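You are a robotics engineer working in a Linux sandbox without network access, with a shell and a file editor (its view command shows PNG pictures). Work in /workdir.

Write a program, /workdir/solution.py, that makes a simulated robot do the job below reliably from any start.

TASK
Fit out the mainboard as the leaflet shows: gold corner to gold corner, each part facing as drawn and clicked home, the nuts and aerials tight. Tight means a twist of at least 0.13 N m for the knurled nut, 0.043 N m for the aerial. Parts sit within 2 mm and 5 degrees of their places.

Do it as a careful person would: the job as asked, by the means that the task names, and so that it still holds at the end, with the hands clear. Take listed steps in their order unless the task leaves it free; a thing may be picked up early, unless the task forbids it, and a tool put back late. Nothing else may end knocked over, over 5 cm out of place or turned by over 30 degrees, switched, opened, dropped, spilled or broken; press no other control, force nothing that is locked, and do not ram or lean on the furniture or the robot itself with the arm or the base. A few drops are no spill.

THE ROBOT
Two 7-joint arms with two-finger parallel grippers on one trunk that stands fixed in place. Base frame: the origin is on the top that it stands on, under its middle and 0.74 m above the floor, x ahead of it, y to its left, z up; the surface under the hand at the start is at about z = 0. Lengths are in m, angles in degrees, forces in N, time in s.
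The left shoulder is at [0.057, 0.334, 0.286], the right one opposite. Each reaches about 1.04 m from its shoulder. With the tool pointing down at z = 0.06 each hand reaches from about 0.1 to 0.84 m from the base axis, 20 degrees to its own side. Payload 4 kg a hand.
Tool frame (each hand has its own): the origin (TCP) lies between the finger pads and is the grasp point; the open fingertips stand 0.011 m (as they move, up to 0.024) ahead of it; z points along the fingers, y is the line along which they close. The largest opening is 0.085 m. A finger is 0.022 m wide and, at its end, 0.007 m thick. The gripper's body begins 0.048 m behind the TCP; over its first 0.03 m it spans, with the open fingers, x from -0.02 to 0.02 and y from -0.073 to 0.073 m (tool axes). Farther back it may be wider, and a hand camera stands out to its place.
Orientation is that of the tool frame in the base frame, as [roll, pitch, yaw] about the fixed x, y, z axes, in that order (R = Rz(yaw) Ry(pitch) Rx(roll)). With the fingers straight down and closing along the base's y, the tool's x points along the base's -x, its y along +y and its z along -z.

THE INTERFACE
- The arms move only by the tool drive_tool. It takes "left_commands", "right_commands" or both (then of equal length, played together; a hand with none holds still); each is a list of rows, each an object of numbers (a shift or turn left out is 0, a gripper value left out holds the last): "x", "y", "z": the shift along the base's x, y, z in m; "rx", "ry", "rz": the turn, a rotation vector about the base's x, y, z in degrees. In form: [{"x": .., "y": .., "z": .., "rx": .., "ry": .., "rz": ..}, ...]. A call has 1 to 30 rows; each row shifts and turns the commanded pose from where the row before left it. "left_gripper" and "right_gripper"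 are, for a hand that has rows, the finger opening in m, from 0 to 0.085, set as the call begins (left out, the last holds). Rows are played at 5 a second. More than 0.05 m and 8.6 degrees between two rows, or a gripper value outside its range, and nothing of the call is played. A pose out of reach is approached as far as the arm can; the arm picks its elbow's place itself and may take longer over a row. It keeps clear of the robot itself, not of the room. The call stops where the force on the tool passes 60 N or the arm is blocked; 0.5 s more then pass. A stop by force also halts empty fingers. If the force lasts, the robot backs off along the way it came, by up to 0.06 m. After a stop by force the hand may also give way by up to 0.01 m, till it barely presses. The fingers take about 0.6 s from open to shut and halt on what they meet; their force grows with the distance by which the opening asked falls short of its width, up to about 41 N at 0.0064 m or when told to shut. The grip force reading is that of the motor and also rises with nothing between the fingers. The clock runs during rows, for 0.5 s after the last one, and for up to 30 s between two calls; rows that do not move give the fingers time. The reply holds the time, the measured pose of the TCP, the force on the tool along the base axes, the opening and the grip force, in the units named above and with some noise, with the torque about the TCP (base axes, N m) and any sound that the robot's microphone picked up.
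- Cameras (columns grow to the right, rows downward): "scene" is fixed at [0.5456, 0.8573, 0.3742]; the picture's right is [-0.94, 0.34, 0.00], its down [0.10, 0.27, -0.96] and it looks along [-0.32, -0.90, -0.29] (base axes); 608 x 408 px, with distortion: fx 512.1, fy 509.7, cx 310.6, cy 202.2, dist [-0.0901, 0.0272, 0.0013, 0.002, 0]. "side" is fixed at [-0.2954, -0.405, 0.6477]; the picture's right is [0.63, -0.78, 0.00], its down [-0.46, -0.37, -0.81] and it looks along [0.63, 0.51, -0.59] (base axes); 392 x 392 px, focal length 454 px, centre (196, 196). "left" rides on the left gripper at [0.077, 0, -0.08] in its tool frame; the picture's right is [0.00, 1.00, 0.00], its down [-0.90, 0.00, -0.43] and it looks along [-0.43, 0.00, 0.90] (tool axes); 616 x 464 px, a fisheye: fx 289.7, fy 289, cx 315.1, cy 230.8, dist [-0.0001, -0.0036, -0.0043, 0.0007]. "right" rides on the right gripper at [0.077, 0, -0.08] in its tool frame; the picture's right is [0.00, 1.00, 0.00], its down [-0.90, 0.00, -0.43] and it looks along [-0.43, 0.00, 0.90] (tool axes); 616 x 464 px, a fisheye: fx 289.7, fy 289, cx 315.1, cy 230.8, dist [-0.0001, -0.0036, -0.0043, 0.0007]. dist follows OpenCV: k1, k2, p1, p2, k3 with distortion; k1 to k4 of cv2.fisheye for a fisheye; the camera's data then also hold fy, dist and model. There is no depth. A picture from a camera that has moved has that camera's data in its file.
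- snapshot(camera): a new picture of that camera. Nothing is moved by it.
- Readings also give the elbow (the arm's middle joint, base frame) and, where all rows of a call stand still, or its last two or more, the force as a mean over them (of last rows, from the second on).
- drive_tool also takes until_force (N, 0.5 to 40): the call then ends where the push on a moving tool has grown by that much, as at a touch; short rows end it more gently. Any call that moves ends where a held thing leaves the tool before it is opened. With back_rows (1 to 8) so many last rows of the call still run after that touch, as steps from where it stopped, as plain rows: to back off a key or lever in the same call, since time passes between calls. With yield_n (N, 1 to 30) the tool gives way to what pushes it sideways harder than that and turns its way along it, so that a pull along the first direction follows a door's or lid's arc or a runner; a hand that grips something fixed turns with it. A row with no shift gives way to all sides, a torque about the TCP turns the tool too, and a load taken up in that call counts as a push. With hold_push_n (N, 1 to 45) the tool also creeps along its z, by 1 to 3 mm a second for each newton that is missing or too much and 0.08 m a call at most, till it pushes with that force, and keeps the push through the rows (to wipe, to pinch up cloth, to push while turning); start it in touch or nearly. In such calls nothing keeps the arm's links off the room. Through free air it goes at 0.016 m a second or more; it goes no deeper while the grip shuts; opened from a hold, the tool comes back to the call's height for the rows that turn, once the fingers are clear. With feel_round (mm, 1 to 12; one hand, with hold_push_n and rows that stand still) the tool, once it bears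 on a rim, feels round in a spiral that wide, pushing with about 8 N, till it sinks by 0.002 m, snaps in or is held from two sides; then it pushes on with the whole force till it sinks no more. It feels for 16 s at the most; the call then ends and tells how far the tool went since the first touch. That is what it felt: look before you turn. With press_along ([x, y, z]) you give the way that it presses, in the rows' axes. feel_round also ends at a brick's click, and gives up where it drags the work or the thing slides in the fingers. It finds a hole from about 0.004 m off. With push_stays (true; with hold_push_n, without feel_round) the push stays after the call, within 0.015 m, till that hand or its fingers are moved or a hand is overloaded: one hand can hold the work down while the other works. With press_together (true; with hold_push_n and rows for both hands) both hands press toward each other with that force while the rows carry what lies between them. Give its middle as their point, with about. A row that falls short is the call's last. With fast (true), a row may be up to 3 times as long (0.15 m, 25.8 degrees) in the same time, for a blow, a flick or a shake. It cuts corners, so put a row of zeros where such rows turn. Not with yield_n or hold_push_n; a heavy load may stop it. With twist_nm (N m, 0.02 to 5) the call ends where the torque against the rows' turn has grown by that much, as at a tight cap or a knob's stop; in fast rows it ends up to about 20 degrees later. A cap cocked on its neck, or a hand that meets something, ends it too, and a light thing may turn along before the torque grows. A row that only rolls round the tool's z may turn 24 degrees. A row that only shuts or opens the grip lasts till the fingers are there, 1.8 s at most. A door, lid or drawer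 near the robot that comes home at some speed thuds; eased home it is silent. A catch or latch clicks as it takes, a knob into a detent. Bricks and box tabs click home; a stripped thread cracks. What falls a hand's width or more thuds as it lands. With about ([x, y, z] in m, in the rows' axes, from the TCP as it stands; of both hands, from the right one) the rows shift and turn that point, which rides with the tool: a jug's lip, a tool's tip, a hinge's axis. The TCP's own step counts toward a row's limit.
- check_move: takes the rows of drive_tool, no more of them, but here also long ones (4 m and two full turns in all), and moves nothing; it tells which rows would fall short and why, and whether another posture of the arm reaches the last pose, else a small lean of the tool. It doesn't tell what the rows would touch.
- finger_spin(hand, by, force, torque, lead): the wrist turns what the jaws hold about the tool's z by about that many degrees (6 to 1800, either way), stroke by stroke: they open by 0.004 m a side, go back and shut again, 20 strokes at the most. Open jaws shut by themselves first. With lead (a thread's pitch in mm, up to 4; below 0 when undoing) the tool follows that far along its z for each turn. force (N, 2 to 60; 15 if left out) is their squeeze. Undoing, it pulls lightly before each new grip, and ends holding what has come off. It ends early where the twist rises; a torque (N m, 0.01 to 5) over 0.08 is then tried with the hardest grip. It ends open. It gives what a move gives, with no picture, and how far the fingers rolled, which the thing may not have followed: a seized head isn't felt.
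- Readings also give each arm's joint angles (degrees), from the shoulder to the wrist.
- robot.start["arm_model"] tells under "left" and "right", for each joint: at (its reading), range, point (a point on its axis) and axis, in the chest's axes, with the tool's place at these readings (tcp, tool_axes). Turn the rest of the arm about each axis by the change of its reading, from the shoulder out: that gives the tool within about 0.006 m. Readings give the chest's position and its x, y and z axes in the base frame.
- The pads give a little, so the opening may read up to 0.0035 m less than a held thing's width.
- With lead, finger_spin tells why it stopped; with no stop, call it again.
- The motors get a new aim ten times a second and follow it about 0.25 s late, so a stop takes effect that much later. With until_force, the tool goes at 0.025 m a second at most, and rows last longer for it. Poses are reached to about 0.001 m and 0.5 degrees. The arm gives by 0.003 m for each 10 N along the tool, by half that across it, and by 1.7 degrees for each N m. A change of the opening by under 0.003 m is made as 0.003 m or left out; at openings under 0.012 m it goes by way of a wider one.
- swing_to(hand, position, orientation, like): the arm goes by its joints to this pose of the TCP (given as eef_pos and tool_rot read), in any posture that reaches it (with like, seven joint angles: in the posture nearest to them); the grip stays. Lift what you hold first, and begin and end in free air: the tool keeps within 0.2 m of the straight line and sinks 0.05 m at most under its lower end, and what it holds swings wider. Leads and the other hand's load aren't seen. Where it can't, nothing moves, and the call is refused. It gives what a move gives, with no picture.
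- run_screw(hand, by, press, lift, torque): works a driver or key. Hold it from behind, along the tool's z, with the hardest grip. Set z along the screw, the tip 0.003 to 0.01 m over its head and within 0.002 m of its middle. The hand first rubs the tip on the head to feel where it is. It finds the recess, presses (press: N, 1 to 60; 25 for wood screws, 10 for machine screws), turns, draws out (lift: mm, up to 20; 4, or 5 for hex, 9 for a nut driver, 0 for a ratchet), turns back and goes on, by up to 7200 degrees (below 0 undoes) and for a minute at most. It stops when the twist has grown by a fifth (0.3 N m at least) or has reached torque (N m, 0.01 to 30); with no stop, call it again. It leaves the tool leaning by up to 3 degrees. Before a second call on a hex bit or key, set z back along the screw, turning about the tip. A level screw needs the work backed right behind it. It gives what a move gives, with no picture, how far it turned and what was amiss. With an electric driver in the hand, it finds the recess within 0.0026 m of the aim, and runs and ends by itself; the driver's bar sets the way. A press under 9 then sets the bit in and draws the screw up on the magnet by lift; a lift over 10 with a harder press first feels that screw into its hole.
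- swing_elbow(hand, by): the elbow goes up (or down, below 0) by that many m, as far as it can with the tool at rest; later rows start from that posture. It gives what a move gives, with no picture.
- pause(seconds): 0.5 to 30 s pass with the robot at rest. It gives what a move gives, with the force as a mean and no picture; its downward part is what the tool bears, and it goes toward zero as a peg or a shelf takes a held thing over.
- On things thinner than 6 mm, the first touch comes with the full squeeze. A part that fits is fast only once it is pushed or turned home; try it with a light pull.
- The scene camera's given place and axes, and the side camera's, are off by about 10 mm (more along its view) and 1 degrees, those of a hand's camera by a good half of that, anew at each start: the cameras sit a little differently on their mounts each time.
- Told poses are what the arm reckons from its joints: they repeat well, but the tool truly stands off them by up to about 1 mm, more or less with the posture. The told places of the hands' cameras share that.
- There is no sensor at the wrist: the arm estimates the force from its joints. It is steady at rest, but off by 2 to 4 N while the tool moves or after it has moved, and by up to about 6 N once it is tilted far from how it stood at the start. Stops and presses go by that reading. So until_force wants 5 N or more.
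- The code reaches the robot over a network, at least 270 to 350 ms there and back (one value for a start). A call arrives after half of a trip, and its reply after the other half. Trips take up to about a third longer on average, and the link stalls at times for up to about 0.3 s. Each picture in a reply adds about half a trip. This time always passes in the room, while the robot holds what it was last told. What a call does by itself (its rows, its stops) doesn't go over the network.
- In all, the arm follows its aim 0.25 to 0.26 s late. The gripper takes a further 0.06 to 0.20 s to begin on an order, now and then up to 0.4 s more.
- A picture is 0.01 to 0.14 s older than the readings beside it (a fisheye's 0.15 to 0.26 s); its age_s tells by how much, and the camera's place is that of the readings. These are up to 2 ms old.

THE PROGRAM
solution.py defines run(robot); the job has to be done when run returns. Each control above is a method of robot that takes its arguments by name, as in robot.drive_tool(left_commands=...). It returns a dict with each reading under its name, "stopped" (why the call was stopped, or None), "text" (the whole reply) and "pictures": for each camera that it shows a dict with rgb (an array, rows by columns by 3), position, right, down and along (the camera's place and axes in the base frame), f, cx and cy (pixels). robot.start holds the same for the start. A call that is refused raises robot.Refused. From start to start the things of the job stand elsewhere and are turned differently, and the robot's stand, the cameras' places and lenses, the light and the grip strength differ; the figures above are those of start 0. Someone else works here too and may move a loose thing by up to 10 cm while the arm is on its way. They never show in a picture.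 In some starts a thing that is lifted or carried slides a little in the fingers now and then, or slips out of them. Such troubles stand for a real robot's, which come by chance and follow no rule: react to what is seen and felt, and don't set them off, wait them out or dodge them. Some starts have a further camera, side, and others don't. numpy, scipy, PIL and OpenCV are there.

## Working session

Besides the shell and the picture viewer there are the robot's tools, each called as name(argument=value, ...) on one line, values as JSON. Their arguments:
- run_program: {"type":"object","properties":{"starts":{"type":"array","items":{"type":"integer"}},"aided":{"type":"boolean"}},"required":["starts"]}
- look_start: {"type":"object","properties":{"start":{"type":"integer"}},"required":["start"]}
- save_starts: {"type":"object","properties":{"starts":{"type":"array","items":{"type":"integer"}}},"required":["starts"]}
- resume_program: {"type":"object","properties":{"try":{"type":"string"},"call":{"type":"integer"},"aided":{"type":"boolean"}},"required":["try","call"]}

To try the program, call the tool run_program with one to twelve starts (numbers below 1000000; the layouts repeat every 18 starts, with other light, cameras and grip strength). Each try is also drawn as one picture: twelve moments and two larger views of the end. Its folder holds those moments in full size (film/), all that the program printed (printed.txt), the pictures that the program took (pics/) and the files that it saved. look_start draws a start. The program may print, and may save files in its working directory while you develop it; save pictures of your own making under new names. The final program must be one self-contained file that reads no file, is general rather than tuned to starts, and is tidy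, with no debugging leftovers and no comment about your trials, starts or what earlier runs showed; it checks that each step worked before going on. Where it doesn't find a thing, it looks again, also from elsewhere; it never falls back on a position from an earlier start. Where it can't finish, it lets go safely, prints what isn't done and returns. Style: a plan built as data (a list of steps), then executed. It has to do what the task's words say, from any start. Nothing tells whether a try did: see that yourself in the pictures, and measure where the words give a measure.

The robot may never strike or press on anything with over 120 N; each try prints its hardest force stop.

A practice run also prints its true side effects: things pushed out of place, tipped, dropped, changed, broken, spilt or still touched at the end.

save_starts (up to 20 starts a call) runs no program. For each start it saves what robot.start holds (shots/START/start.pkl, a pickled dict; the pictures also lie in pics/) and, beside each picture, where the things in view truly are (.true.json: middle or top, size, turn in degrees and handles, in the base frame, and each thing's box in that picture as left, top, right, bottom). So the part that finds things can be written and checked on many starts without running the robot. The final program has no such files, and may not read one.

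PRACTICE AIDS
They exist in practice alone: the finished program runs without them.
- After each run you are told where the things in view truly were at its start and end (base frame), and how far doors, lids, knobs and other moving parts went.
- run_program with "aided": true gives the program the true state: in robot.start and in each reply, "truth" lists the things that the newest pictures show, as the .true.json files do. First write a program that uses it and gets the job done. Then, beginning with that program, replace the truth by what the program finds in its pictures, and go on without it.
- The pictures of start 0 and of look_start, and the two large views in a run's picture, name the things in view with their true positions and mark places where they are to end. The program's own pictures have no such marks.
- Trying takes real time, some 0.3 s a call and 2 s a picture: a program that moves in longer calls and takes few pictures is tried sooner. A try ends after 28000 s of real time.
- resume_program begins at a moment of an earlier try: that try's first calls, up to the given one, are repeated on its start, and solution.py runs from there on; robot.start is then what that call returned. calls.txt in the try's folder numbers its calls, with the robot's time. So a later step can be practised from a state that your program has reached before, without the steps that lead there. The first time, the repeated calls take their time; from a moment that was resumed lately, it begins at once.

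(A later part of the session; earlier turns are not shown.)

run_program(starts=[7381,15204,90417,333335,48262,612009])

```text
start 7381: the program ran to its end; ended at 2253 s after 859 calls; force stops 0; side effects: none; picture: runs/055_start7381/film.png
truly, at the start (base frame, m): mainboard test stand middle [0.254, -0.07, 0.021], turned 19.0 degrees; processor middle [0.468, -0.131, 0.021], turned -90.0 degrees; heat sink middle [0.203, -0.264, 0.019], turned -93.0 degrees; memory module middle [0.293, 0.124, 0.023], turned -90.0 degrees; memory module middle [0.293, 0.166, 0.023], turned -90.0 degrees; graphics card middle [0.462, -0.027, 0.04], turned -90.0 degrees; power module middle [0.482, 0.242, 0.009], turned 90.0 degrees; solid-state drive middle [0.273, 0.21, 0.056], turned -90.0 degrees; boot stick middle [0.359, 0.208, 0.027], turned -90.0 degrees; small fan middle [0.465, -0.193, 0.008], turned -23.0 degrees; knurled nut middle [0.457, -0.303, 0.01], turned 119.0 degrees; aerial middle [0.443, 0.17, 0.041], turned -90.0 degrees; knurled nut middle [0.401, -0.308, 0.01], turned -97.0 degrees; aerial middle [0.418, 0.214, 0.041], turned -90.0 degrees; torn diaphragm middle [0.328, -0.408, 0.007], turned -90.0 degrees; mainboard leaflet middle [0.622, -0.06, 0.133], turned -90.0 degrees
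truly, at the end (base frame, m): mainboard test stand middle [0.252, -0.066, 0.021], turned 17.0 degrees; processor middle [0.188, -0.07, 0.025], turned 17.0 degrees; heat sink middle [0.189, -0.07, 0.047], turned -163.0 degrees; memory module middle [0.248, -0.055, 0.037], turned 17.0 degrees; memory module middle [0.272, -0.047, 0.037], turned 17.0 degrees; graphics card middle [0.225, -0.157, 0.054], turned 17.0 degrees; power module middle [0.301, -0.014, 0.039], turned 17.0 degrees; solid-state drive middle [0.345, 0.005, 0.06], turned 18.0 degrees; boot stick middle [0.373, -0.086, 0.043], turned 16.0 degrees; small fan middle [0.189, -0.07, 0.067], turned 108.0 degrees; knurled nut middle [0.205, -0.125, 0.047], turned 53.0 degrees; aerial middle [0.147, -0.112, 0.069], turned -124.0 degrees; knurled nut middle [0.171, -0.014, 0.047], turned 113.0 degrees; aerial middle [0.124, -0.041, 0.069], turned 34.0 degrees; transformer middle [0.363, 0.487, 0.019], turned -90.0 degrees; relay middle [0.298, 0.497, 0.01], turned -90.0 degrees
All parts are fitted.

start 15204: the program ran to its end; ended at 2992 s after 1123 calls; force stops 0; side effects: none; picture: runs/055_start15204/film.png
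truly, at the start (base frame, m): mainboard test stand middle [0.274, -0.111, 0.021], turned -93.0 degrees; processor middle [0.418, -0.181, 0.021], turned -90.0 degrees; heat sink middle [0.294, -0.329, 0.019], turned -110.0 degrees; memory module middle [0.243, 0.074, 0.023], turned -90.0 degrees; memory module middle [0.243, 0.116, 0.023], turned -90.0 degrees; graphics card middle [0.412, -0.077, 0.04], turned -90.0 degrees; power module middle [0.216, 0.208, 0.005], turned -67.0 degrees; solid-state drive middle [0.223, 0.16, 0.056], turned -90.0 degrees; boot stick middle [0.309, 0.158, 0.027], turned -90.0 degrees; small fan middle [0.118, -0.044, 0.008], turned 42.0 degrees; knurled nut middle [0.04, -0.251, 0.01], turned 83.0 degrees; aerial middle [0.393, 0.12, 0.041], turned -90.0 degrees; knurled nut middle [0.088, -0.223, 0.01], turned 169.0 degrees; aerial middle [0.368, 0.164, 0.041], turned -90.0 degrees; mainboard leaflet middle [0.561, -0.107, 0.133], turned -90.0 degrees; torn diaphragm middle [0.278, -0.458, 0.007], turned -90.0 degrees
truly, at the end (base frame, m): mainboard test stand middle [0.272, -0.11, 0.021], turned -92.0 degrees; processor middle [0.29, -0.048, 0.025], turned -92.0 degrees; heat sink middle [0.29, -0.048, 0.047], turned -91.0 degrees; memory module middle [0.284, -0.11, 0.037], turned -92.0 degrees; memory module middle [0.283, -0.135, 0.037], turned -92.0 degrees; graphics card middle [0.195, -0.054, 0.054], turned -92.0 degrees; power module middle [0.305, -0.174, 0.039], turned -92.0 degrees; solid-state drive middle [0.308, -0.221, 0.06], turned -92.0 degrees; boot stick middle [0.213, -0.218, 0.043], turned -92.0 degrees; small fan middle [0.29, -0.048, 0.067], turned 88.0 degrees; knurled nut middle [0.348, -0.05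, 0.047], turned -137.0 degrees; aerial middle [0.263, 0.005, 0.069], turned -59.0 degrees; knurled nut middle [0.232, -0.046, 0.047], turned -143.0 degrees; aerial middle [0.337, 0.002, 0.069], turned 95.0 degrees; valve plate middle [0.288, -0.545, 0.01], turned -90.0 degrees; upper case middle [0.393, 0.635, 0.026], turned -90.0 degrees
memory module: stopped in row 10 (right hand): the held thing left the tool
drive: stopped in row 8 (right hand): the held thing left the tool
All parts are fitted.

start 90417: the program ran to its end; ended at 2163 s after 819 calls; force stops 0; side effects: none; picture: runs/055_start90417/film.png
truly, at the start (base frame, m): mainboard test stand middle [0.303, -0.06, 0.021], turned -91.0 degrees; processor middle [0.47, -0.133, 0.021], turned -95.0 degrees; heat sink middle [0.087, -0.155, 0.019], turned 169.0 degrees; memory module middle [0.293, 0.124, 0.023], turned -90.0 degrees; memory module middle [0.293, 0.166, 0.023], turned -90.0 degrees; graphics card middle [0.462, -0.027, 0.04], turned -90.0 degrees; power module middle [0.344, 0.267, 0.005], turned -107.0 degrees; solid-state drive middle [0.273, 0.21, 0.056], turned -90.0 degrees; boot stick middle [0.359, 0.208, 0.027], turned -90.0 degrees; small fan middle [0.283, -0.252, 0.008], turned 71.0 degrees; knurled nut middle [0.442, -0.216, 0.01], turned 119.0 degrees; aerial middle [0.443, 0.17, 0.041], turned -90.0 degrees; knurled nut middle [0.159, -0.007, 0.01], turned -84.0 degrees; aerial middle [0.418, 0.214, 0.041], turned -90.0 degrees; mainboard leaflet middle [0.622, -0.059, 0.133], turned -89.0 degrees; display module middle [0.426, 0.38, 0.007], turned -90.0 degrees
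truly, at the end (base frame, m): mainboard test stand middle [0.302, -0.059, 0.021], turned -91.0 degrees; processor middle [0.319, 0.003, 0.025], turned -91.0 degrees; heat sink middle [0.32, 0.002, 0.047], turned 89.0 degrees; memory module middle [0.314, -0.06, 0.037], turned -91.0 degrees; memory module middle [0.314, -0.085, 0.037], turned -91.0 degrees; graphics card middle [0.224, -0.005, 0.054], turned -91.0 degrees; power module middle [0.337, -0.123, 0.039], turned -91.0 degrees; solid-state drive middle [0.341, -0.17, 0.06], turned -91.0 degrees; boot stick middle [0.246, -0.169, 0.043], turned -92.0 degrees; small fan middle [0.32, 0.002, 0.067], turned -1.0 degrees; knurled nut middle [0.261, 0.003, 0.047], turned 93.0 degrees; aerial middle [0.292, 0.055, 0.069], turned 64.0 degrees; knurled nut middle [0.377, 0.002, 0.047], turned 91.0 degrees; aerial middle [0.366, 0.054, 0.069], turned -118.0 degrees; transformer middle [0.363, 0.487, 0.019], turned -90.0 degrees; relay middle [0.298, 0.497, 0.01], turned -90.0 degrees
All parts are fitted.

start 333335: the program ran to its end; ended at 2254 s after 863 calls; force stops 0; side effects: none; picture: runs/055_start333335/film.png
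truly, at the start (base frame, m): mainboard test stand middle [0.236, 0.08, 0.021], turned -169.0 degrees; processor middle [0.468, -0.031, 0.021], turned -90.0 degrees; heat sink middle [0.327, -0.13, 0.019], turned 18.0 degrees; memory module middle [0.293, 0.224, 0.023], turned -90.0 degrees; memory module middle [0.293, 0.266, 0.023], turned -90.0 degrees; graphics card middle [0.462, 0.073, 0.04], turned -90.0 degrees; power module middle [0.289, 0.355, 0.005], turned -52.0 degrees; solid-state drive middle [0.273, 0.31, 0.056], turned -90.0 degrees; boot stick middle [0.359, 0.308, 0.027], turned -90.0 degrees; small fan middle [0.438, -0.176, 0.008], turned 60.0 degrees; knurled nut middle [0.244, -0.127, 0.01], turned 90.0 degrees; aerial middle [0.443, 0.27, 0.041], turned -90.0 degrees; knurled nut middle [0.227, -0.228, 0.01], turned 153.0 degrees; aerial middle [0.418, 0.314, 0.041], turned -90.0 degrees; mainboard leaflet middle [0.615, -0.054, 0.133], turned -90.0 degrees; torn diaphragm middle [0.328, -0.308, 0.007], turned -90.0 degrees
truly, at the end (base frame, m): mainboard test stand middle [0.236, 0.08, 0.021], turned -169.0 degrees; processor middle [0.3, 0.077, 0.025], turned -169.0 degrees; heat sink middle [0.299, 0.077, 0.047], turned -169.0 degrees; memory module middle [0.239, 0.068, 0.037], turned -169.0 degrees; memory module middle [0.214, 0.063, 0.037], turned -169.0 degrees; graphics card middle [0.273, 0.168, 0.054], turned -168.0 degrees; power module middle [0.181, 0.034, 0.039], turned -169.0 degrees; solid-state drive middle [0.136, 0.019, 0.06], turned -169.0 degrees; boot stick middle [0.118, 0.113, 0.043], turned -169.0 degrees; small fan middle [0.299, 0.077, 0.067], turned 11.0 degrees; knurled nut middle [0.289, 0.133, 0.047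], turned 82.0 degrees; aerial middle [0.346, 0.114, 0.069], turned -173.0 degrees; knurled nut middle [0.312, 0.019, 0.047], turned -44.0 degrees; aerial middle [0.36, 0.041, 0.069], turned -133.0 degrees; transformer middle [0.363, 0.587, 0.019], turned -90.0 degrees; air filter middle [0.298, 0.54, 0.01], turned -90.0 degrees
All parts are fitted.

start 48262: the program ran to its end; ended at 2271 s after 865 calls; force stops 0; side effects: none; picture: runs/055_start48262/film.png
truly, at the start (base frame, m): mainboard test stand middle [0.275, -0.004, 0.021], turned -92.0 degrees; processor middle [0.468, -0.081, 0.021], turned -90.0 degrees; heat sink middle [0.284, -0.242, 0.019], turned -93.0 degrees; memory module middle [0.293, 0.174, 0.023], turned -90.0 degrees; memory module middle [0.293, 0.216, 0.023], turned -90.0 degrees; graphics card middle [0.462, 0.023, 0.04], turned -90.0 degrees; power module middle [0.487, 0.341, 0.005], turned 119.0 degrees; solid-state drive middle [0.273, 0.26, 0.056], turned -90.0 degrees; boot stick middle [0.359, 0.258, 0.027], turned -90.0 degrees; small fan middle [0.41, -0.218, 0.008], turned 126.0 degrees; knurled nut middle [0.492, -0.282, 0.01], turned -165.0 degrees; aerial middle [0.443, 0.22, 0.041], turned -90.0 degrees; knurled nut middle [0.144, -0.201, 0.01], turned -44.0 degrees; aerial middle [0.418, 0.264, 0.041], turned -90.0 degrees; mainboard leaflet middle [0.615, -0.017, 0.133], turned -90.0 degrees; torn diaphragm middle [0.328, -0.358, 0.007], turned -90.0 degrees
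truly, at the end (base frame, m): mainboard test stand middle [0.275, -0.004, 0.021], turned -91.0 degrees; processor middle [0.293, 0.058, 0.025], turned -91.0 degrees; heat sink middle [0.292, 0.057, 0.047], turned -91.0 degrees; memory module middle [0.287, -0.004, 0.037], turned -91.0 degrees; memory module middle [0.286, -0.029, 0.037], turned -92.0 degrees; graphics card middle [0.197, 0.051, 0.054], turned -92.0 degrees; power module middle [0.308, -0.068, 0.039], turned -91.0 degrees; solid-state drive middle [0.312, -0.115, 0.06], turned -91.0 degrees; boot stick middle [0.217, -0.113, 0.043], turned -91.0 degrees; small fan middle [0.292, 0.057, 0.067], turned 88.0 degrees; knurled nut middle [0.234, 0.059, 0.047], turned -24.0 degrees; aerial middle [0.34, 0.108, 0.069], turned -175.0 degrees; knurled nut middle [0.35, 0.056, 0.047], turned 93.0 degrees; aerial middle [0.266, 0.11, 0.069], turned 145.0 degrees; transformer middle [0.363, 0.537, 0.019], turned -90.0 degrees; relay middle [0.298, 0.547, 0.01], turned -90.0 degrees
All parts are fitted.

start 612009: the program ran to its end; ended at 2179 s after 812 calls; force stops 0; side effects: none; picture: runs/055_start612009/film.png
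truly, at the start (base frame, m): mainboard test stand middle [0.26, 0.009, 0.021], turned 163.0 degrees; processor middle [0.468, -0.031, 0.021], turned -90.0 degrees; heat sink middle [0.057, -0.152, 0.019], turned -177.0 degrees; memory module middle [0.293, 0.224, 0.023], turned -90.0 degrees; memory module middle [0.293, 0.266, 0.023], turned -90.0 degrees; graphics card middle [0.462, 0.073, 0.04], turned -90.0 degrees; power module middle [0.385, 0.37, 0.005], turned -50.0 degrees; solid-state drive middle [0.273, 0.31, 0.056], turned -90.0 degrees; boot stick middle [0.359, 0.308, 0.027], turned -90.0 degrees; small fan middle [0.379, -0.183, 0.008], turned 172.0 degrees; knurled nut middle [0.309, -0.189, 0.01], turned -122.0 degrees; aerial middle [0.443, 0.27, 0.041], turned -90.0 degrees; knurled nut middle [0.482, -0.127, 0.01], turned -101.0 degrees; aerial middle [0.418, 0.314, 0.041], turned -90.0 degrees; display module middle [0.426, 0.48, 0.007], turned -90.0 degrees; mainboard leaflet middle [0.62, 0.075, 0.133], turned -90.0 degrees
truly, at the end (base frame, m): mainboard test stand middle [0.259, 0.011, 0.021], turned 164.0 degrees; processor middle [0.314, -0.022, 0.025], turned 164.0 degrees; heat sink middle [0.314, -0.022, 0.047], turned 163.0 degrees; memory module middle [0.256, -0.001, 0.037], turned 164.0 degrees; memory module middle [0.232, 0.006, 0.037], turned 164.0 degrees; graphics card middle [0.332, 0.072, 0.054], turned 164.0 degrees; power module middle [0.189, -0.005, 0.039], turned 164.0 degrees; solid-state drive middle [0.142, 0.003, 0.06], turned 164.0 degrees; boot stick middle [0.169, 0.095, 0.043], turned 164.0 degrees; small fan middle [0.314, -0.022, 0.067], turned 164.0 degrees; knurled nut middle [0.298, -0.077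, 0.047], turned -6.0 degrees; aerial middle [0.351, -0.08, 0.069], turned 23.0 degrees; knurled nut middle [0.33, 0.034, 0.047], turned -13.0 degrees; aerial middle [0.372, -0.009, 0.069], turned -44.0 degrees; transformer middle [0.363, 0.587, 0.019], turned -90.0 degrees; air filter middle [0.298, 0.54, 0.01], turned -90.0 degrees
All parts are fitted.
```

```bash
cd /workdir && python3 tools/chk.py <<'EOF'
7381: stand middle [0.252, -0.066, 0.021], turned 17.0 degrees; processor middle [0.188, -0.07, 0.025], turned 17.0 degrees; heat sink middle [0.189, -0.07, 0.047], turned -163.0 degrees; memory module middle [0.248, -0.055, 0.037], turned 17.0 degrees; memory module middle [0.272, -0.047, 0.037], turned 17.0 degrees; graphics card middle [0.225, -0.157, 0.054], turned 17.0 degrees; power module middle [0.301, -0.014, 0.039], turned 17.0 degrees; solid-state drive middle [0.345, 0.005, 0.06], turned 18.0 degrees; boot stick middle [0.373, -0.086, 0.043], turned 16.0 degrees; small fan middle [0.189, -0.07, 0.067], turned 108.0 degrees; knurled nut middle [0.205, -0.125, 0.047], turned 53.0 degrees; aerial middle [0.147, -0.112, 0.069], turned -124.0 degrees; knurled nut middle [0.171, -0.014, 0.047], turned 113.0 degrees; aerial middle [0.124, -0.041, 0.069], turned 34.0 degrees
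15204: stand middle [0.272, -0.11, 0.021], turned -92.0 degrees; processor middle [0.29, -0.048, 0.025], turned -92.0 degrees; heat sink middle [0.29, -0.048, 0.047], turned -91.0 degrees; memory module middle [0.284, -0.11, 0.037], turned -92.0 degrees; memory module middle [0.283, -0.135, 0.037], turned -92.0 degrees; graphics card middle [0.195, -0.054, 0.054], turned -92.0 degrees; power module middle [0.305, -0.174, 0.039], turned -92.0 degrees; solid-state drive middle [0.308, -0.221, 0.06], turned -92.0 degrees; boot stick middle [0.213, -0.218, 0.043], turned -92.0 degrees; small fan middle [0.29, -0.048, 0.067], turned 88.0 degrees; knurled nut middle [0.348, -0.05, 0.047], turned -137.0 degrees; aerial middle [0.263, 0.005, 0.069], turned -59.0 degrees; knurled nut middle [0.232, -0.046, 0.047], turned -143.0 degrees; aerial middle [0.337, 0.002, 0.069], turned 95.0 degrees
90417: stand middle [0.302, -0.059, 0.021], turned -91.0 degrees; processor middle [0.319, 0.003, 0.025], turned -91.0 degrees; heat sink middle [0.32, 0.002, 0.047], turned 89.0 degrees; memory module middle [0.314, -0.06, 0.037], turned -91.0 degrees; memory module middle [0.314, -0.085, 0.037], turned -91.0 degrees; graphics card middle [0.224, -0.005, 0.054], turned -91.0 degrees; power module middle [0.337, -0.123, 0.039], turned -91.0 degrees; solid-state drive middle [0.341, -0.17, 0.06], turned -91.0 degrees; boot stick middle [0.246, -0.169, 0.043], turned -92.0 degrees; small fan middle [0.32, 0.002, 0.067], turned -1.0 degrees; knurled nut middle [0.261, 0.003, 0.047], turned 93.0 degrees; aerial middle [0.292, 0.055, 0.069], turned 64.0 degrees; knurled nut middle [0.377, 0.002, 0.047], turned 91.0 degrees; aerial middle [0.366, 0.054, 0.069], turned -118.0 degrees
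333335: stand middle [0.236, 0.08, 0.021], turned -169.0 degrees; processor middle [0.3, 0.077, 0.025], turned -169.0 degrees; heat sink middle [0.299, 0.077, 0.047], turned -169.0 degrees; memory module middle [0.239, 0.068, 0.037], turned -169.0 degrees; memory module middle [0.214, 0.063, 0.037], turned -169.0 degrees; graphics card middle [0.273, 0.168, 0.054], turned -168.0 degrees; power module middle [0.181, 0.034, 0.039], turned -169.0 degrees; solid-state drive middle [0.136, 0.019, 0.06], turned -169.0 degrees; boot stick middle [0.118, 0.113, 0.043], turned -169.0 degrees; small fan middle [0.299, 0.077, 0.067], turned 11.0 degrees; knurled nut middle [0.289, 0.133, 0.047], turned 82.0 degrees; aerial middle [0.346, 0.114, 0.069], turned -173.0 degrees; knurled nut middle [0.312, 0.019, 0.047], turned -44.0 degrees; aerial middle [0.36, 0.041, 0.069], turned -133.0 degrees
48262: stand middle [0.275, -0.004, 0.021], turned -91.0 degrees; processor middle [0.293, 0.058, 0.025], turned -91.0 degrees; heat sink middle [0.292, 0.057, 0.047], turned -91.0 degrees; memory module middle [0.287, -0.004, 0.037], turned -91.0 degrees; memory module middle [0.286, -0.029, 0.037], turned -92.0 degrees; graphics card middle [0.197, 0.051, 0.054], turned -92.0 degrees; power module middle [0.308, -0.068, 0.039], turned -91.0 degrees; solid-state drive middle [0.312, -0.115, 0.06], turned -91.0 degrees; boot stick middle [0.217, -0.113, 0.043], turned -91.0 degrees; small fan middle [0.292, 0.057, 0.067], turned 88.0 degrees; knurled nut middle [0.234, 0.059, 0.047], turned -24.0 degrees; aerial middle [0.34, 0.108, 0.069], turned -175.0 degrees; knurled nut middle [0.35, 0.056, 0.047], turned 93.0 degrees; aerial middle [0.266, 0.11, 0.069], turned 145.0 degrees
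612009: stand middle [0.259, 0.011, 0.021], turned 164.0 degrees; processor middle [0.314, -0.022, 0.025], turned 164.0 degrees; heat sink middle [0.314, -0.022, 0.047], turned 163.0 degrees; memory module middle [0.256, -0.001, 0.037], turned 164.0 degrees; memory module middle [0.232, 0.006, 0.037], turned 164.0 degrees; graphics card middle [0.332, 0.072, 0.054], turned 164.0 degrees; power module middle [0.189, -0.005, 0.039], turned 164.0 degrees; solid-state drive middle [0.142, 0.003, 0.06], turned 164.0 degrees; boot stick middle [0.169, 0.095, 0.043], turned 164.0 degrees; small fan middle [0.314, -0.022, 0.067], turned 164.0 degrees; knurled nut middle [0.298, -0.077, 0.047], turned -6.0 degrees; aerial middle [0.351, -0.08, 0.069], turned 23.0 degrees; knurled nut middle [0.33, 0.034, 0.047], turned -13.0 degrees; aerial middle [0.372, -0.009, 0.069], turned -44.0 degrees
EOF
python3 -c "print([s%18 for s in (7381,15204,90417,333335,48262,612009)], [s%18 for s in (20252,71303,5190,880009,3140,41050)])"
```

```text
7381 13 parts; worst 1.1 mm small fan ; worst turn 1.0
15204 13 parts; worst 0.9 mm aerial ; worst turn 1.0
90417 13 parts; worst 1.4 mm small fan ; worst turn 1.0
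333335 13 parts; worst 1.1 mm small fan ; worst turn 1.0
48262 13 parts; worst 0.8 mm small fan ; worst turn 1.0
612009 13 parts; worst 0.6 mm graphics card ; worst turn 1.0
[1, 12, 3, 11, 4, 9] [2, 5, 6, 7, 8, 10]
```

run_program(starts=[20252,71303,5190,880009,3140,41050])

```text
start 20252: the program ran to its end; ended at 2434 s after 920 calls; force stops 0; side effects: none; picture: runs/056_start20252/film.png
truly, at the start (base frame, m): mainboard test stand middle [0.307, 0.047, 0.021], turned -95.0 degrees; processor middle [0.468, -0.031, 0.021], turned -90.0 degrees; heat sink middle [0.387, -0.2, 0.019], turned 35.0 degrees; memory module middle [0.293, 0.224, 0.023], turned -90.0 degrees; memory module middle [0.293, 0.266, 0.023], turned -90.0 degrees; graphics card middle [0.462, 0.073, 0.04], turned -90.0 degrees; power module middle [0.52, 0.354, 0.005], turned -93.0 degrees; solid-state drive middle [0.273, 0.31, 0.056], turned -90.0 degrees; boot stick middle [0.359, 0.308, 0.027], turned -90.0 degrees; small fan middle [0.118, -0.189, 0.008], turned -114.0 degrees; knurled nut middle [0.189, -0.144, 0.01], turned -148.0 degrees; aerial middle [0.443, 0.27, 0.041], turned -90.0 degrees; knurled nut middle [0.145, -0.022, 0.01], turned -100.0 degrees; aerial middle [0.418, 0.314, 0.041], turned -90.0 degrees; mainboard leaflet middle [0.615, 0.033, 0.133], turned -91.0 degrees; display module middle [0.426, 0.48, 0.007], turned -90.0 degrees
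truly, at the end (base frame, m): mainboard test stand middle [0.306, 0.05, 0.021], turned -94.0 degrees; processor middle [0.326, 0.11, 0.025], turned -94.0 degrees; heat sink middle [0.325, 0.11, 0.047], turned -94.0 degrees; memory module middle [0.317, 0.049, 0.037], turned -94.0 degrees; memory module middle [0.316, 0.024, 0.037], turned -94.0 degrees; graphics card middle [0.23, 0.108, 0.054], turned -94.0 degrees; power module middle [0.336, -0.016, 0.039], turned -94.0 degrees; solid-state drive middle [0.338, -0.063, 0.06], turned -94.0 degrees; boot stick middle [0.243, -0.057, 0.043], turned -93.0 degrees; small fan middle [0.325, 0.11, 0.067], turned 86.0 degrees; knurled nut middle [0.268, 0.114, 0.047], turned 43.0 degrees; aerial middle [0.375, 0.159, 0.069], turned -180.0 degrees; knurled nut middle [0.383, 0.107, 0.047], turned -92.0 degrees; aerial middle [0.301, 0.164, 0.069], turned 55.0 degrees; transformer middle [0.363, 0.587, 0.019], turned -90.0 degrees; air filter middle [0.298, 0.54, 0.01], turned -90.0 degrees
knurled nut: it cannot be taken there with this grip
All parts are fitted.

start 71303: the program ran to its end; ended at 2193 s after 823 calls; force stops 0; side effects: none; picture: runs/056_start71303/film.png
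truly, at the start (base frame, m): mainboard test stand middle [0.186, -0.009, 0.021], turned -102.0 degrees; processor middle [0.418, -0.081, 0.021], turned -90.0 degrees; heat sink middle [0.233, -0.217, 0.019], turned -92.0 degrees; memory module middle [0.243, 0.174, 0.023], turned -90.0 degrees; memory module middle [0.243, 0.216, 0.023], turned -90.0 degrees; graphics card middle [0.412, 0.023, 0.04], turned -90.0 degrees; power module middle [0.49, 0.305, 0.005], turned -64.0 degrees; solid-state drive middle [0.223, 0.26, 0.056], turned -90.0 degrees; boot stick middle [0.309, 0.258, 0.027], turned -90.0 degrees; small fan middle [0.427, -0.281, 0.008], turned 106.0 degrees; knurled nut middle [0.368, -0.223, 0.01], turned -92.0 degrees; aerial middle [0.393, 0.22, 0.041], turned -90.0 degrees; knurled nut middle [0.338, -0.107, 0.01], turned -126.0 degrees; aerial middle [0.368, 0.264, 0.041], turned -90.0 degrees; mainboard leaflet middle [0.562, -0.01, 0.133], turned -91.0 degrees; display module middle [0.376, 0.43, 0.007], turned -90.0 degrees
truly, at the end (base frame, m): mainboard test stand middle [0.185, -0.006, 0.021], turned -101.0 degrees; processor middle [0.213, 0.052, 0.025], turned -101.0 degrees; heat sink middle [0.212, 0.051, 0.047], turned -101.0 degrees; memory module middle [0.197, -0.008, 0.037], turned -101.0 degrees; memory module middle [0.192, -0.032, 0.037], turned -101.0 degrees; graphics card middle [0.118, 0.062, 0.054], turned -101.0 degrees; power module middle [0.207, -0.074, 0.039], turned -101.0 degrees; solid-state drive middle [0.203, -0.121, 0.06], turned -101.0 degrees; boot stick middle [0.11, -0.103, 0.043], turned -101.0 degrees; small fan middle [0.212, 0.051, 0.067], turned 169.0 degrees; knurled nut middle [0.27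, 0.041, 0.047], turned -63.0 degrees; aerial middle [0.195, 0.109, 0.069], turned 62.0 degrees; knurled nut middle [0.156, 0.063, 0.047], turned 82.0 degrees; aerial middle [0.268, 0.094, 0.069], turned 57.0 degrees; transformer middle [0.313, 0.537, 0.019], turned -90.0 degrees; relay middle [0.248, 0.547, 0.01], turned -90.0 degrees
All parts are fitted.

start 5190: the program ran to its end; ended at 2200 s after 855 calls; force stops 0; side effects: none; picture: runs/056_start5190/film.png
truly, at the start (base frame, m): mainboard test stand middle [0.33, 0.125, 0.021], turned -89.0 degrees; processor middle [0.468, 0.069, 0.021], turned -90.0 degrees; heat sink middle [0.311, -0.073, 0.019], turned -94.0 degrees; memory module middle [0.293, 0.324, 0.023], turned -90.0 degrees; memory module middle [0.293, 0.366, 0.023], turned -90.0 degrees; graphics card middle [0.462, 0.173, 0.04], turned -90.0 degrees; power module middle [0.14, 0.117, 0.005], turned -180.0 degrees; solid-state drive middle [0.273, 0.41, 0.056], turned -90.0 degrees; boot stick middle [0.358, 0.408, 0.027], turned -90.0 degrees; small fan middle [0.435, -0.09, 0.008], turned 99.0 degrees; knurled nut middle [0.13, 0.178, 0.01], turned 70.0 degrees; aerial middle [0.443, 0.37, 0.041], turned -90.0 degrees; knurled nut middle [0.203, -0.031, 0.01], turned -95.0 degrees; aerial middle [0.418, 0.414, 0.041], turned -90.0 degrees; torn diaphragm middle [0.328, -0.208, 0.007], turned -90.0 degrees; mainboard leaflet middle [0.618, 0.136, 0.133], turned -90.0 degrees
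truly, at the end (base frame, m): mainboard test stand middle [0.328, 0.125, 0.021], turned -88.0 degrees; processor middle [0.342, 0.188, 0.025], turned -87.0 degrees; heat sink middle [0.342, 0.188, 0.047], turned 93.0 degrees; memory module middle [0.34, 0.126, 0.037], turned -88.0 degrees; memory module middle [0.341, 0.101, 0.037], turned -88.0 degrees; graphics card middle [0.247, 0.175, 0.054], turned -88.0 degrees; power module middle [0.366, 0.064, 0.039], turned -88.0 degrees; solid-state drive middle [0.372, 0.017, 0.06], turned -88.0 degrees; boot stick middle [0.277, 0.013, 0.043], turned -88.0 degrees; small fan middle [0.342, 0.188, 0.067], turned -178.0 degrees; knurled nut middle [0.399, 0.19, 0.047], turned 7.0 degrees; aerial middle [0.385, 0.242, 0.069], turned -137.0 degrees; knurled nut middle [0.284, 0.186, 0.047], turned -177.0 degrees; aerial middle [0.311, 0.239, 0.069], turned -55.0 degrees; air valve middle [0.298, 0.585, 0.018], turned -90.0 degrees; small pump middle [0.363, 0.585, 0.018], turned -90.0 degrees
All parts are fitted.

start 880009: the program ran to its end; ended at 2205 s after 828 calls; force stops 0; side effects: none; picture: runs/056_start880009/film.png
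truly, at the start (base frame, m): mainboard test stand middle [0.235, -0.003, 0.021], turned -172.0 degrees; processor middle [0.468, -0.031, 0.021], turned -90.0 degrees; heat sink middle [0.403, -0.195, 0.019], turned -66.0 degrees; memory module middle [0.293, 0.224, 0.023], turned -90.0 degrees; memory module middle [0.293, 0.266, 0.023], turned -90.0 degrees; graphics card middle [0.462, 0.073, 0.04], turned -90.0 degrees; power module middle [0.15, 0.206, 0.005], turned -106.0 degrees; solid-state drive middle [0.273, 0.31, 0.056], turned -90.0 degrees; boot stick middle [0.359, 0.308, 0.027], turned -90.0 degrees; small fan middle [0.483, -0.095, 0.008], turned -84.0 degrees; knurled nut middle [0.07, -0.191, 0.01], turned 47.0 degrees; aerial middle [0.443, 0.27, 0.041], turned -90.0 degrees; knurled nut middle [0.289, -0.162, 0.01], turned -42.0 degrees; aerial middle [0.418, 0.314, 0.041], turned -90.0 degrees; mainboard leaflet middle [0.622, 0.04, 0.133], turned -90.0 degrees; display module middle [0.426, 0.48, 0.007], turned -90.0 degrees
truly, at the end (base frame, m): mainboard test stand middle [0.235, -0.002, 0.021], turned -171.0 degrees; processor middle [0.299, -0.008, 0.025], turned -171.0 degrees; heat sink middle [0.298, -0.008, 0.047], turned 9.0 degrees; memory module middle [0.237, -0.014, 0.037], turned -171.0 degrees; memory module middle [0.212, -0.017, 0.037], turned -171.0 degrees; graphics card middle [0.276, 0.084, 0.054], turned -171.0 degrees; power module middle [0.178, -0.046, 0.039], turned -171.0 degrees; solid-state drive middle [0.133, -0.058, 0.06], turned -171.0 degrees; boot stick middle [0.118, 0.036, 0.043], turned -171.0 degrees; small fan middle [0.298, -0.008, 0.067], turned -171.0 degrees; knurled nut middle [0.308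, -0.065, 0.047], turned 155.0 degrees; aerial middle [0.357, -0.046, 0.069], turned 40.0 degrees; knurled nut middle [0.29, 0.049, 0.047], turned 131.0 degrees; aerial middle [0.346, 0.028, 0.069], turned 17.0 degrees; transformer middle [0.363, 0.587, 0.019], turned -90.0 degrees; air filter middle [0.298, 0.54, 0.01], turned -90.0 degrees
All parts are fitted.

start 3140: the program ran to its end; ended at 2272 s after 879 calls; force stops 0; side effects: none; picture: runs/056_start3140/film.png
truly, at the start (base frame, m): mainboard test stand middle [0.317, -0.003, 0.021], turned -93.0 degrees; processor middle [0.468, -0.081, 0.021], turned -90.0 degrees; heat sink middle [0.391, -0.252, 0.019], turned -5.0 degrees; memory module middle [0.293, 0.174, 0.023], turned -90.0 degrees; memory module middle [0.293, 0.216, 0.023], turned -90.0 degrees; graphics card middle [0.462, 0.023, 0.04], turned -90.0 degrees; power module middle [0.411, 0.343, 0.005], turned 158.0 degrees; solid-state drive middle [0.273, 0.26, 0.056], turned -90.0 degrees; boot stick middle [0.359, 0.258, 0.027], turned -90.0 degrees; small fan middle [0.121, -0.05, 0.008], turned -122.0 degrees; knurled nut middle [0.297, -0.18, 0.01], turned 60.0 degrees; aerial middle [0.443, 0.22, 0.041], turned -90.0 degrees; knurled nut middle [0.117, -0.172, 0.01], turned -152.0 degrees; aerial middle [0.418, 0.264, 0.041], turned -90.0 degrees; display module middle [0.426, 0.43, 0.007], turned -90.0 degrees; control board middle [0.486, 0.51, 0.008], turned -90.0 degrees
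truly, at the end (base frame, m): mainboard test stand middle [0.316, -0.003, 0.021], turned -93.0 degrees; processor middle [0.336, 0.059, 0.025], turned -93.0 degrees; heat sink middle [0.335, 0.058, 0.047], turned -93.0 degrees; memory module middle [0.328, -0.003, 0.037], turned -93.0 degrees; memory module middle [0.327, -0.028, 0.037], turned -93.0 degrees; graphics card middle [0.24, 0.054, 0.054], turned -93.0 degrees; power module middle [0.348, -0.067, 0.039], turned -92.0 degrees; solid-state drive middle [0.351, -0.114, 0.06], turned -93.0 degrees; boot stick middle [0.256, -0.11, 0.043], turned -93.0 degrees; small fan middle [0.335, 0.058, 0.067], turned 87.0 degrees; knurled nut middle [0.278, 0.062, 0.047], turned 58.0 degrees; aerial middle [0.31, 0.112, 0.069], turned -175.0 degrees; knurled nut middle [0.393, 0.056, 0.047], turned 131.0 degrees; aerial middle [0.384, 0.108, 0.069], turned -114.0 degrees; transformer middle [0.363, 0.537, 0.019], turned -90.0 degrees; relay middle [0.298, 0.547, 0.01], turned -90.0 degrees
knurled nut: it cannot be taken there with this grip
All parts are fitted.

start 41050: the program ran to its end; ended at 2717 s after 1077 calls; force stops 0; side effects: none; picture: runs/056_start41050/film.png
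truly, at the start (base frame, m): mainboard test stand middle [0.229, -0.055, 0.021], turned -112.0 degrees; processor middle [0.468, -0.131, 0.021], turned -90.0 degrees; heat sink middle [0.224, -0.288, 0.019], turned -120.0 degrees; memory module middle [0.293, 0.124, 0.023], turned -90.0 degrees; memory module middle [0.293, 0.166, 0.023], turned -90.0 degrees; graphics card middle [0.462, -0.027, 0.04], turned -90.0 degrees; power module middle [0.138, 0.202, 0.005], turned -13.0 degrees; solid-state drive middle [0.273, 0.21, 0.056], turned -90.0 degrees; boot stick middle [0.359, 0.208, 0.027], turned -90.0 degrees; small fan middle [0.443, -0.256, 0.008], turned 128.0 degrees; knurled nut middle [0.35, -0.351, 0.01], turned -139.0 degrees; aerial middle [0.443, 0.17, 0.041], turned -90.0 degrees; knurled nut middle [0.354, -0.264, 0.01], turned -163.0 degrees; aerial middle [0.418, 0.214, 0.041], turned -90.0 degrees; mainboard leaflet middle [0.614, -0.058, 0.133], turned -89.0 degrees; torn diaphragm middle [0.328, -0.408, 0.007], turned -90.0 degrees
truly, at the end (base frame, m): mainboard test stand middle [0.232, -0.047, 0.021], turned -113.0 degrees; processor middle [0.271, 0.003, 0.025], turned -113.0 degrees; heat sink middle [0.271, 0.003, 0.047], turned -113.0 degrees; memory module middle [0.243, -0.052, 0.037], turned -113.0 degrees; memory module middle [0.233, -0.075, 0.037], turned -113.0 degrees; graphics card middle [0.181, 0.033, 0.054], turned -113.0 degrees; power module middle [0.239, -0.119, 0.039], turned -114.0 degrees; solid-state drive middle [0.225, -0.164, 0.06], turned -113.0 degrees; boot stick middle [0.138, -0.126, 0.043], turned -115.0 degrees; small fan middle [0.271, 0.003, 0.067], turned -23.0 degrees; knurled nut middle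 [0.324, -0.02, 0.047], turned -121.0 degrees; aerial middle [0.266, 0.062, 0.069], turned -179.0 degrees; knurled nut middle [0.218, 0.026, 0.047], turned 100.0 degrees; aerial middle [0.334, 0.033, 0.069], turned -172.0 degrees; transformer middle [0.363, 0.487, 0.019], turned -90.0 degrees; relay middle [0.298, 0.497, 0.01], turned -90.0 degrees
knurled nut: it is no longer where it was
knurled nut: stopped in row 5 (right hand): the held thing left the tool
aerial: stopped in row 22 (left hand): the held thing left the tool
All parts are fitted.
```

```bash
cd /workdir && python3 tools/chk.py <<'EOF'
20252: stand middle [0.306, 0.05, 0.021], turned -94.0 degrees; processor middle [0.326, 0.11, 0.025], turned -94.0 degrees; heat sink middle [0.325, 0.11, 0.047], turned -94.0 degrees; memory module middle [0.317, 0.049, 0.037], turned -94.0 degrees; memory module middle [0.316, 0.024, 0.037], turned -94.0 degrees; graphics card middle [0.23, 0.108, 0.054], turned -94.0 degrees; power module middle [0.336, -0.016, 0.039], turned -94.0 degrees; solid-state drive middle [0.338, -0.063, 0.06], turned -94.0 degrees; boot stick middle [0.243, -0.057, 0.043], turned -93.0 degrees; small fan middle [0.325, 0.11, 0.067], turned 86.0 degrees; knurled nut middle [0.268, 0.114, 0.047], turned 43.0 degrees; aerial middle [0.375, 0.159, 0.069], turned -180.0 degrees; knurled nut middle [0.383, 0.107, 0.047], turned -92.0 degrees; aerial middle [0.301, 0.164, 0.069], turned 55.0 degrees
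71303: stand middle [0.185, -0.006, 0.021], turned -101.0 degrees; processor middle [0.213, 0.052, 0.025], turned -101.0 degrees; heat sink middle [0.212, 0.051, 0.047], turned -101.0 degrees; memory module middle [0.197, -0.008, 0.037], turned -101.0 degrees; memory module middle [0.192, -0.032, 0.037], turned -101.0 degrees; graphics card middle [0.118, 0.062, 0.054], turned -101.0 degrees; power module middle [0.207, -0.074, 0.039], turned -101.0 degrees; solid-state drive middle [0.203, -0.121, 0.06], turned -101.0 degrees; boot stick middle [0.11, -0.103, 0.043], turned -101.0 degrees; small fan middle [0.212, 0.051, 0.067], turned 169.0 degrees; knurled nut middle [0.27, 0.041, 0.047], turned -63.0 degrees; aerial middle [0.195, 0.109, 0.069], turned 62.0 degrees; knurled nut middle [0.156, 0.063, 0.047], turned 82.0 degrees; aerial middle [0.268, 0.094, 0.069], turned 57.0 degrees
5190: stand middle [0.328, 0.125, 0.021], turned -88.0 degrees; processor middle [0.342, 0.188, 0.025], turned -87.0 degrees; heat sink middle [0.342, 0.188, 0.047], turned 93.0 degrees; memory module middle [0.34, 0.126, 0.037], turned -88.0 degrees; memory module middle [0.341, 0.101, 0.037], turned -88.0 degrees; graphics card middle [0.247, 0.175, 0.054], turned -88.0 degrees; power module middle [0.366, 0.064, 0.039], turned -88.0 degrees; solid-state drive middle [0.372, 0.017, 0.06], turned -88.0 degrees; boot stick middle [0.277, 0.013, 0.043], turned -88.0 degrees; small fan middle [0.342, 0.188, 0.067], turned -178.0 degrees; knurled nut middle [0.399, 0.19, 0.047], turned 7.0 degrees; aerial middle [0.385, 0.242, 0.069], turned -137.0 degrees; knurled nut middle [0.284, 0.186, 0.047], turned -177.0 degrees; aerial middle [0.311, 0.239, 0.069], turned -55.0 degrees
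880009: stand middle [0.235, -0.002, 0.021], turned -171.0 degrees; processor middle [0.299, -0.008, 0.025], turned -171.0 degrees; heat sink middle [0.298, -0.008, 0.047], turned 9.0 degrees; memory module middle [0.237, -0.014, 0.037], turned -171.0 degrees; memory module middle [0.212, -0.017, 0.037], turned -171.0 degrees; graphics card middle [0.276, 0.084, 0.054], turned -171.0 degrees; power module middle [0.178, -0.046, 0.039], turned -171.0 degrees; solid-state drive middle [0.133, -0.058, 0.06], turned -171.0 degrees; boot stick middle [0.118, 0.036, 0.043], turned -171.0 degrees; small fan middle [0.298, -0.008, 0.067], turned -171.0 degrees; knurled nut middle [0.308, -0.065, 0.047], turned 155.0 degrees; aerial middle [0.357, -0.046, 0.069], turned 40.0 degrees; knurled nut middle [0.29, 0.049, 0.047], turned 131.0 degrees; aerial middle [0.346, 0.028, 0.069], turned 17.0 degrees
3140: stand middle [0.316, -0.003, 0.021], turned -93.0 degrees; processor middle [0.336, 0.059, 0.025], turned -93.0 degrees; heat sink middle [0.335, 0.058, 0.047], turned -93.0 degrees; memory module middle [0.328, -0.003, 0.037], turned -93.0 degrees; memory module middle [0.327, -0.028, 0.037], turned -93.0 degrees; graphics card middle [0.24, 0.054, 0.054], turned -93.0 degrees; power module middle [0.348, -0.067, 0.039], turned -92.0 degrees; solid-state drive middle [0.351, -0.114, 0.06], turned -93.0 degrees; boot stick middle [0.256, -0.11, 0.043], turned -93.0 degrees; small fan middle [0.335, 0.058, 0.067], turned 87.0 degrees; knurled nut middle [0.278, 0.062, 0.047], turned 58.0 degrees; aerial middle [0.31, 0.112, 0.069], turned -175.0 degrees; knurled nut middle [0.393, 0.056, 0.047], turned 131.0 degrees; aerial middle [0.384, 0.108, 0.069], turned -114.0 degrees
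41050: stand middle [0.232, -0.047, 0.021], turned -113.0 degrees; processor middle [0.271, 0.003, 0.025], turned -113.0 degrees; heat sink middle [0.271, 0.003, 0.047], turned -113.0 degrees; memory module middle [0.243, -0.052, 0.037], turned -113.0 degrees; memory module middle [0.233, -0.075, 0.037], turned -113.0 degrees; graphics card middle [0.181, 0.033, 0.054], turned -113.0 degrees; power module middle [0.239, -0.119, 0.039], turned -114.0 degrees; solid-state drive middle [0.225, -0.164, 0.06], turned -113.0 degrees; boot stick middle [0.138, -0.126, 0.043], turned -115.0 degrees; small fan middle [0.271, 0.003, 0.067], turned -23.0 degrees; knurled nut middle [0.324, -0.02, 0.047], turned -121.0 degrees; aerial middle [0.266, 0.062, 0.069], turned -179.0 degrees; knurled nut middle [0.218, 0.026, 0.047], turned 100.0 degrees; aerial middle [0.334, 0.033, 0.069], turned -172.0 degrees
EOF
cmp solution.py final_055.py && cmp solution.py runs/056_start41050/solution.py && echo same; python3 - <<'EOF'
import cv2,numpy as np,glob
ims=[]
for d in ('056_start41050','055_start15204','056_start20252'):
    L=[l.split() for l in open(f'/workdir/runs/{d}/calls.txt')]
    F=sorted(glob.glob(f'/workdir/runs/{d}/pics/*.png'),key=lambda f:int(f.split('/')[-1].split('_')[0]))
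    im=cv2.imread(F[-1]); cv2.putText(im,d,(60,30),0,0.6,(0,0,255),2); ims.append(im[:, 58:558])
cv2.imwrite('/workdir/tmp/a.png',np.hstack(ims))
EOF
```

```text
20252 13 parts; worst 1.3 mm small fan ; worst turn 1.0
71303 13 parts; worst 1.0 mm small fan ; worst turn 0.0
5190 13 parts; worst 0.9 mm knurled nut ; worst turn 1.0
880009 13 parts; worst 0.8 mm small fan ; worst turn 0.0
3140 13 parts; worst 1.4 mm knurled nut ; worst turn 1.0
41050 13 parts; worst 0.9 mm graphics card ; worst turn 2.0
same
```

View /workdir/tmp/a.png

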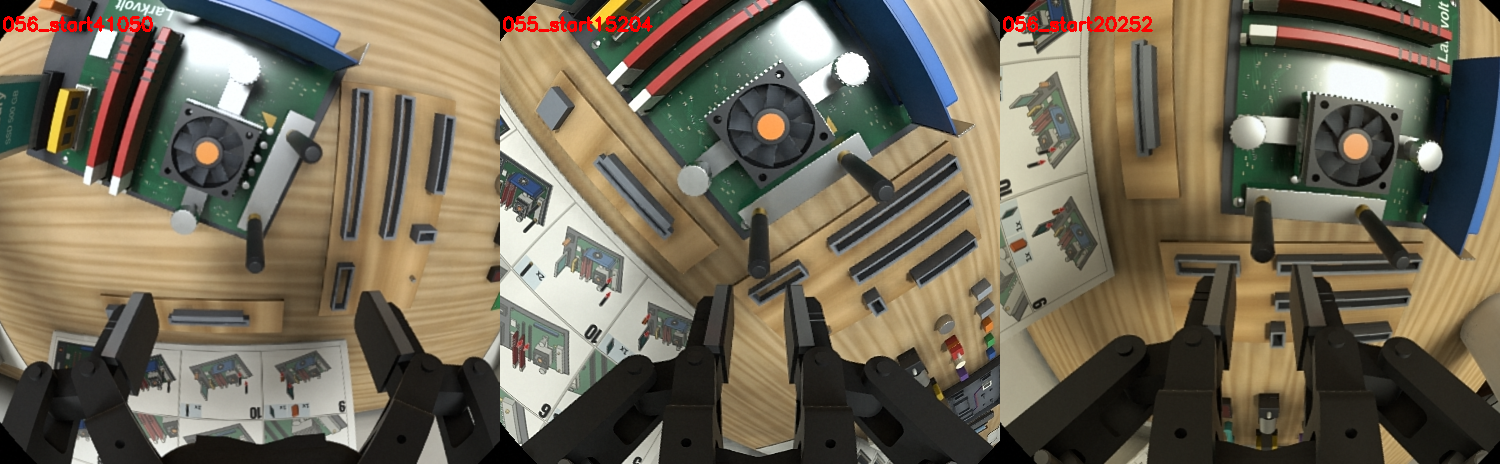

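```bash
cd /workdir && cmp solution.py final_055.py && echo identical && python3 -m py_compile solution.py && echo compiles && wc -l solution.py && grep -nE "open\(|imread|np\.load|pickle|imwrite|truth" solution.py | head
```

```text
identical
compiles
2249 solution.py
```

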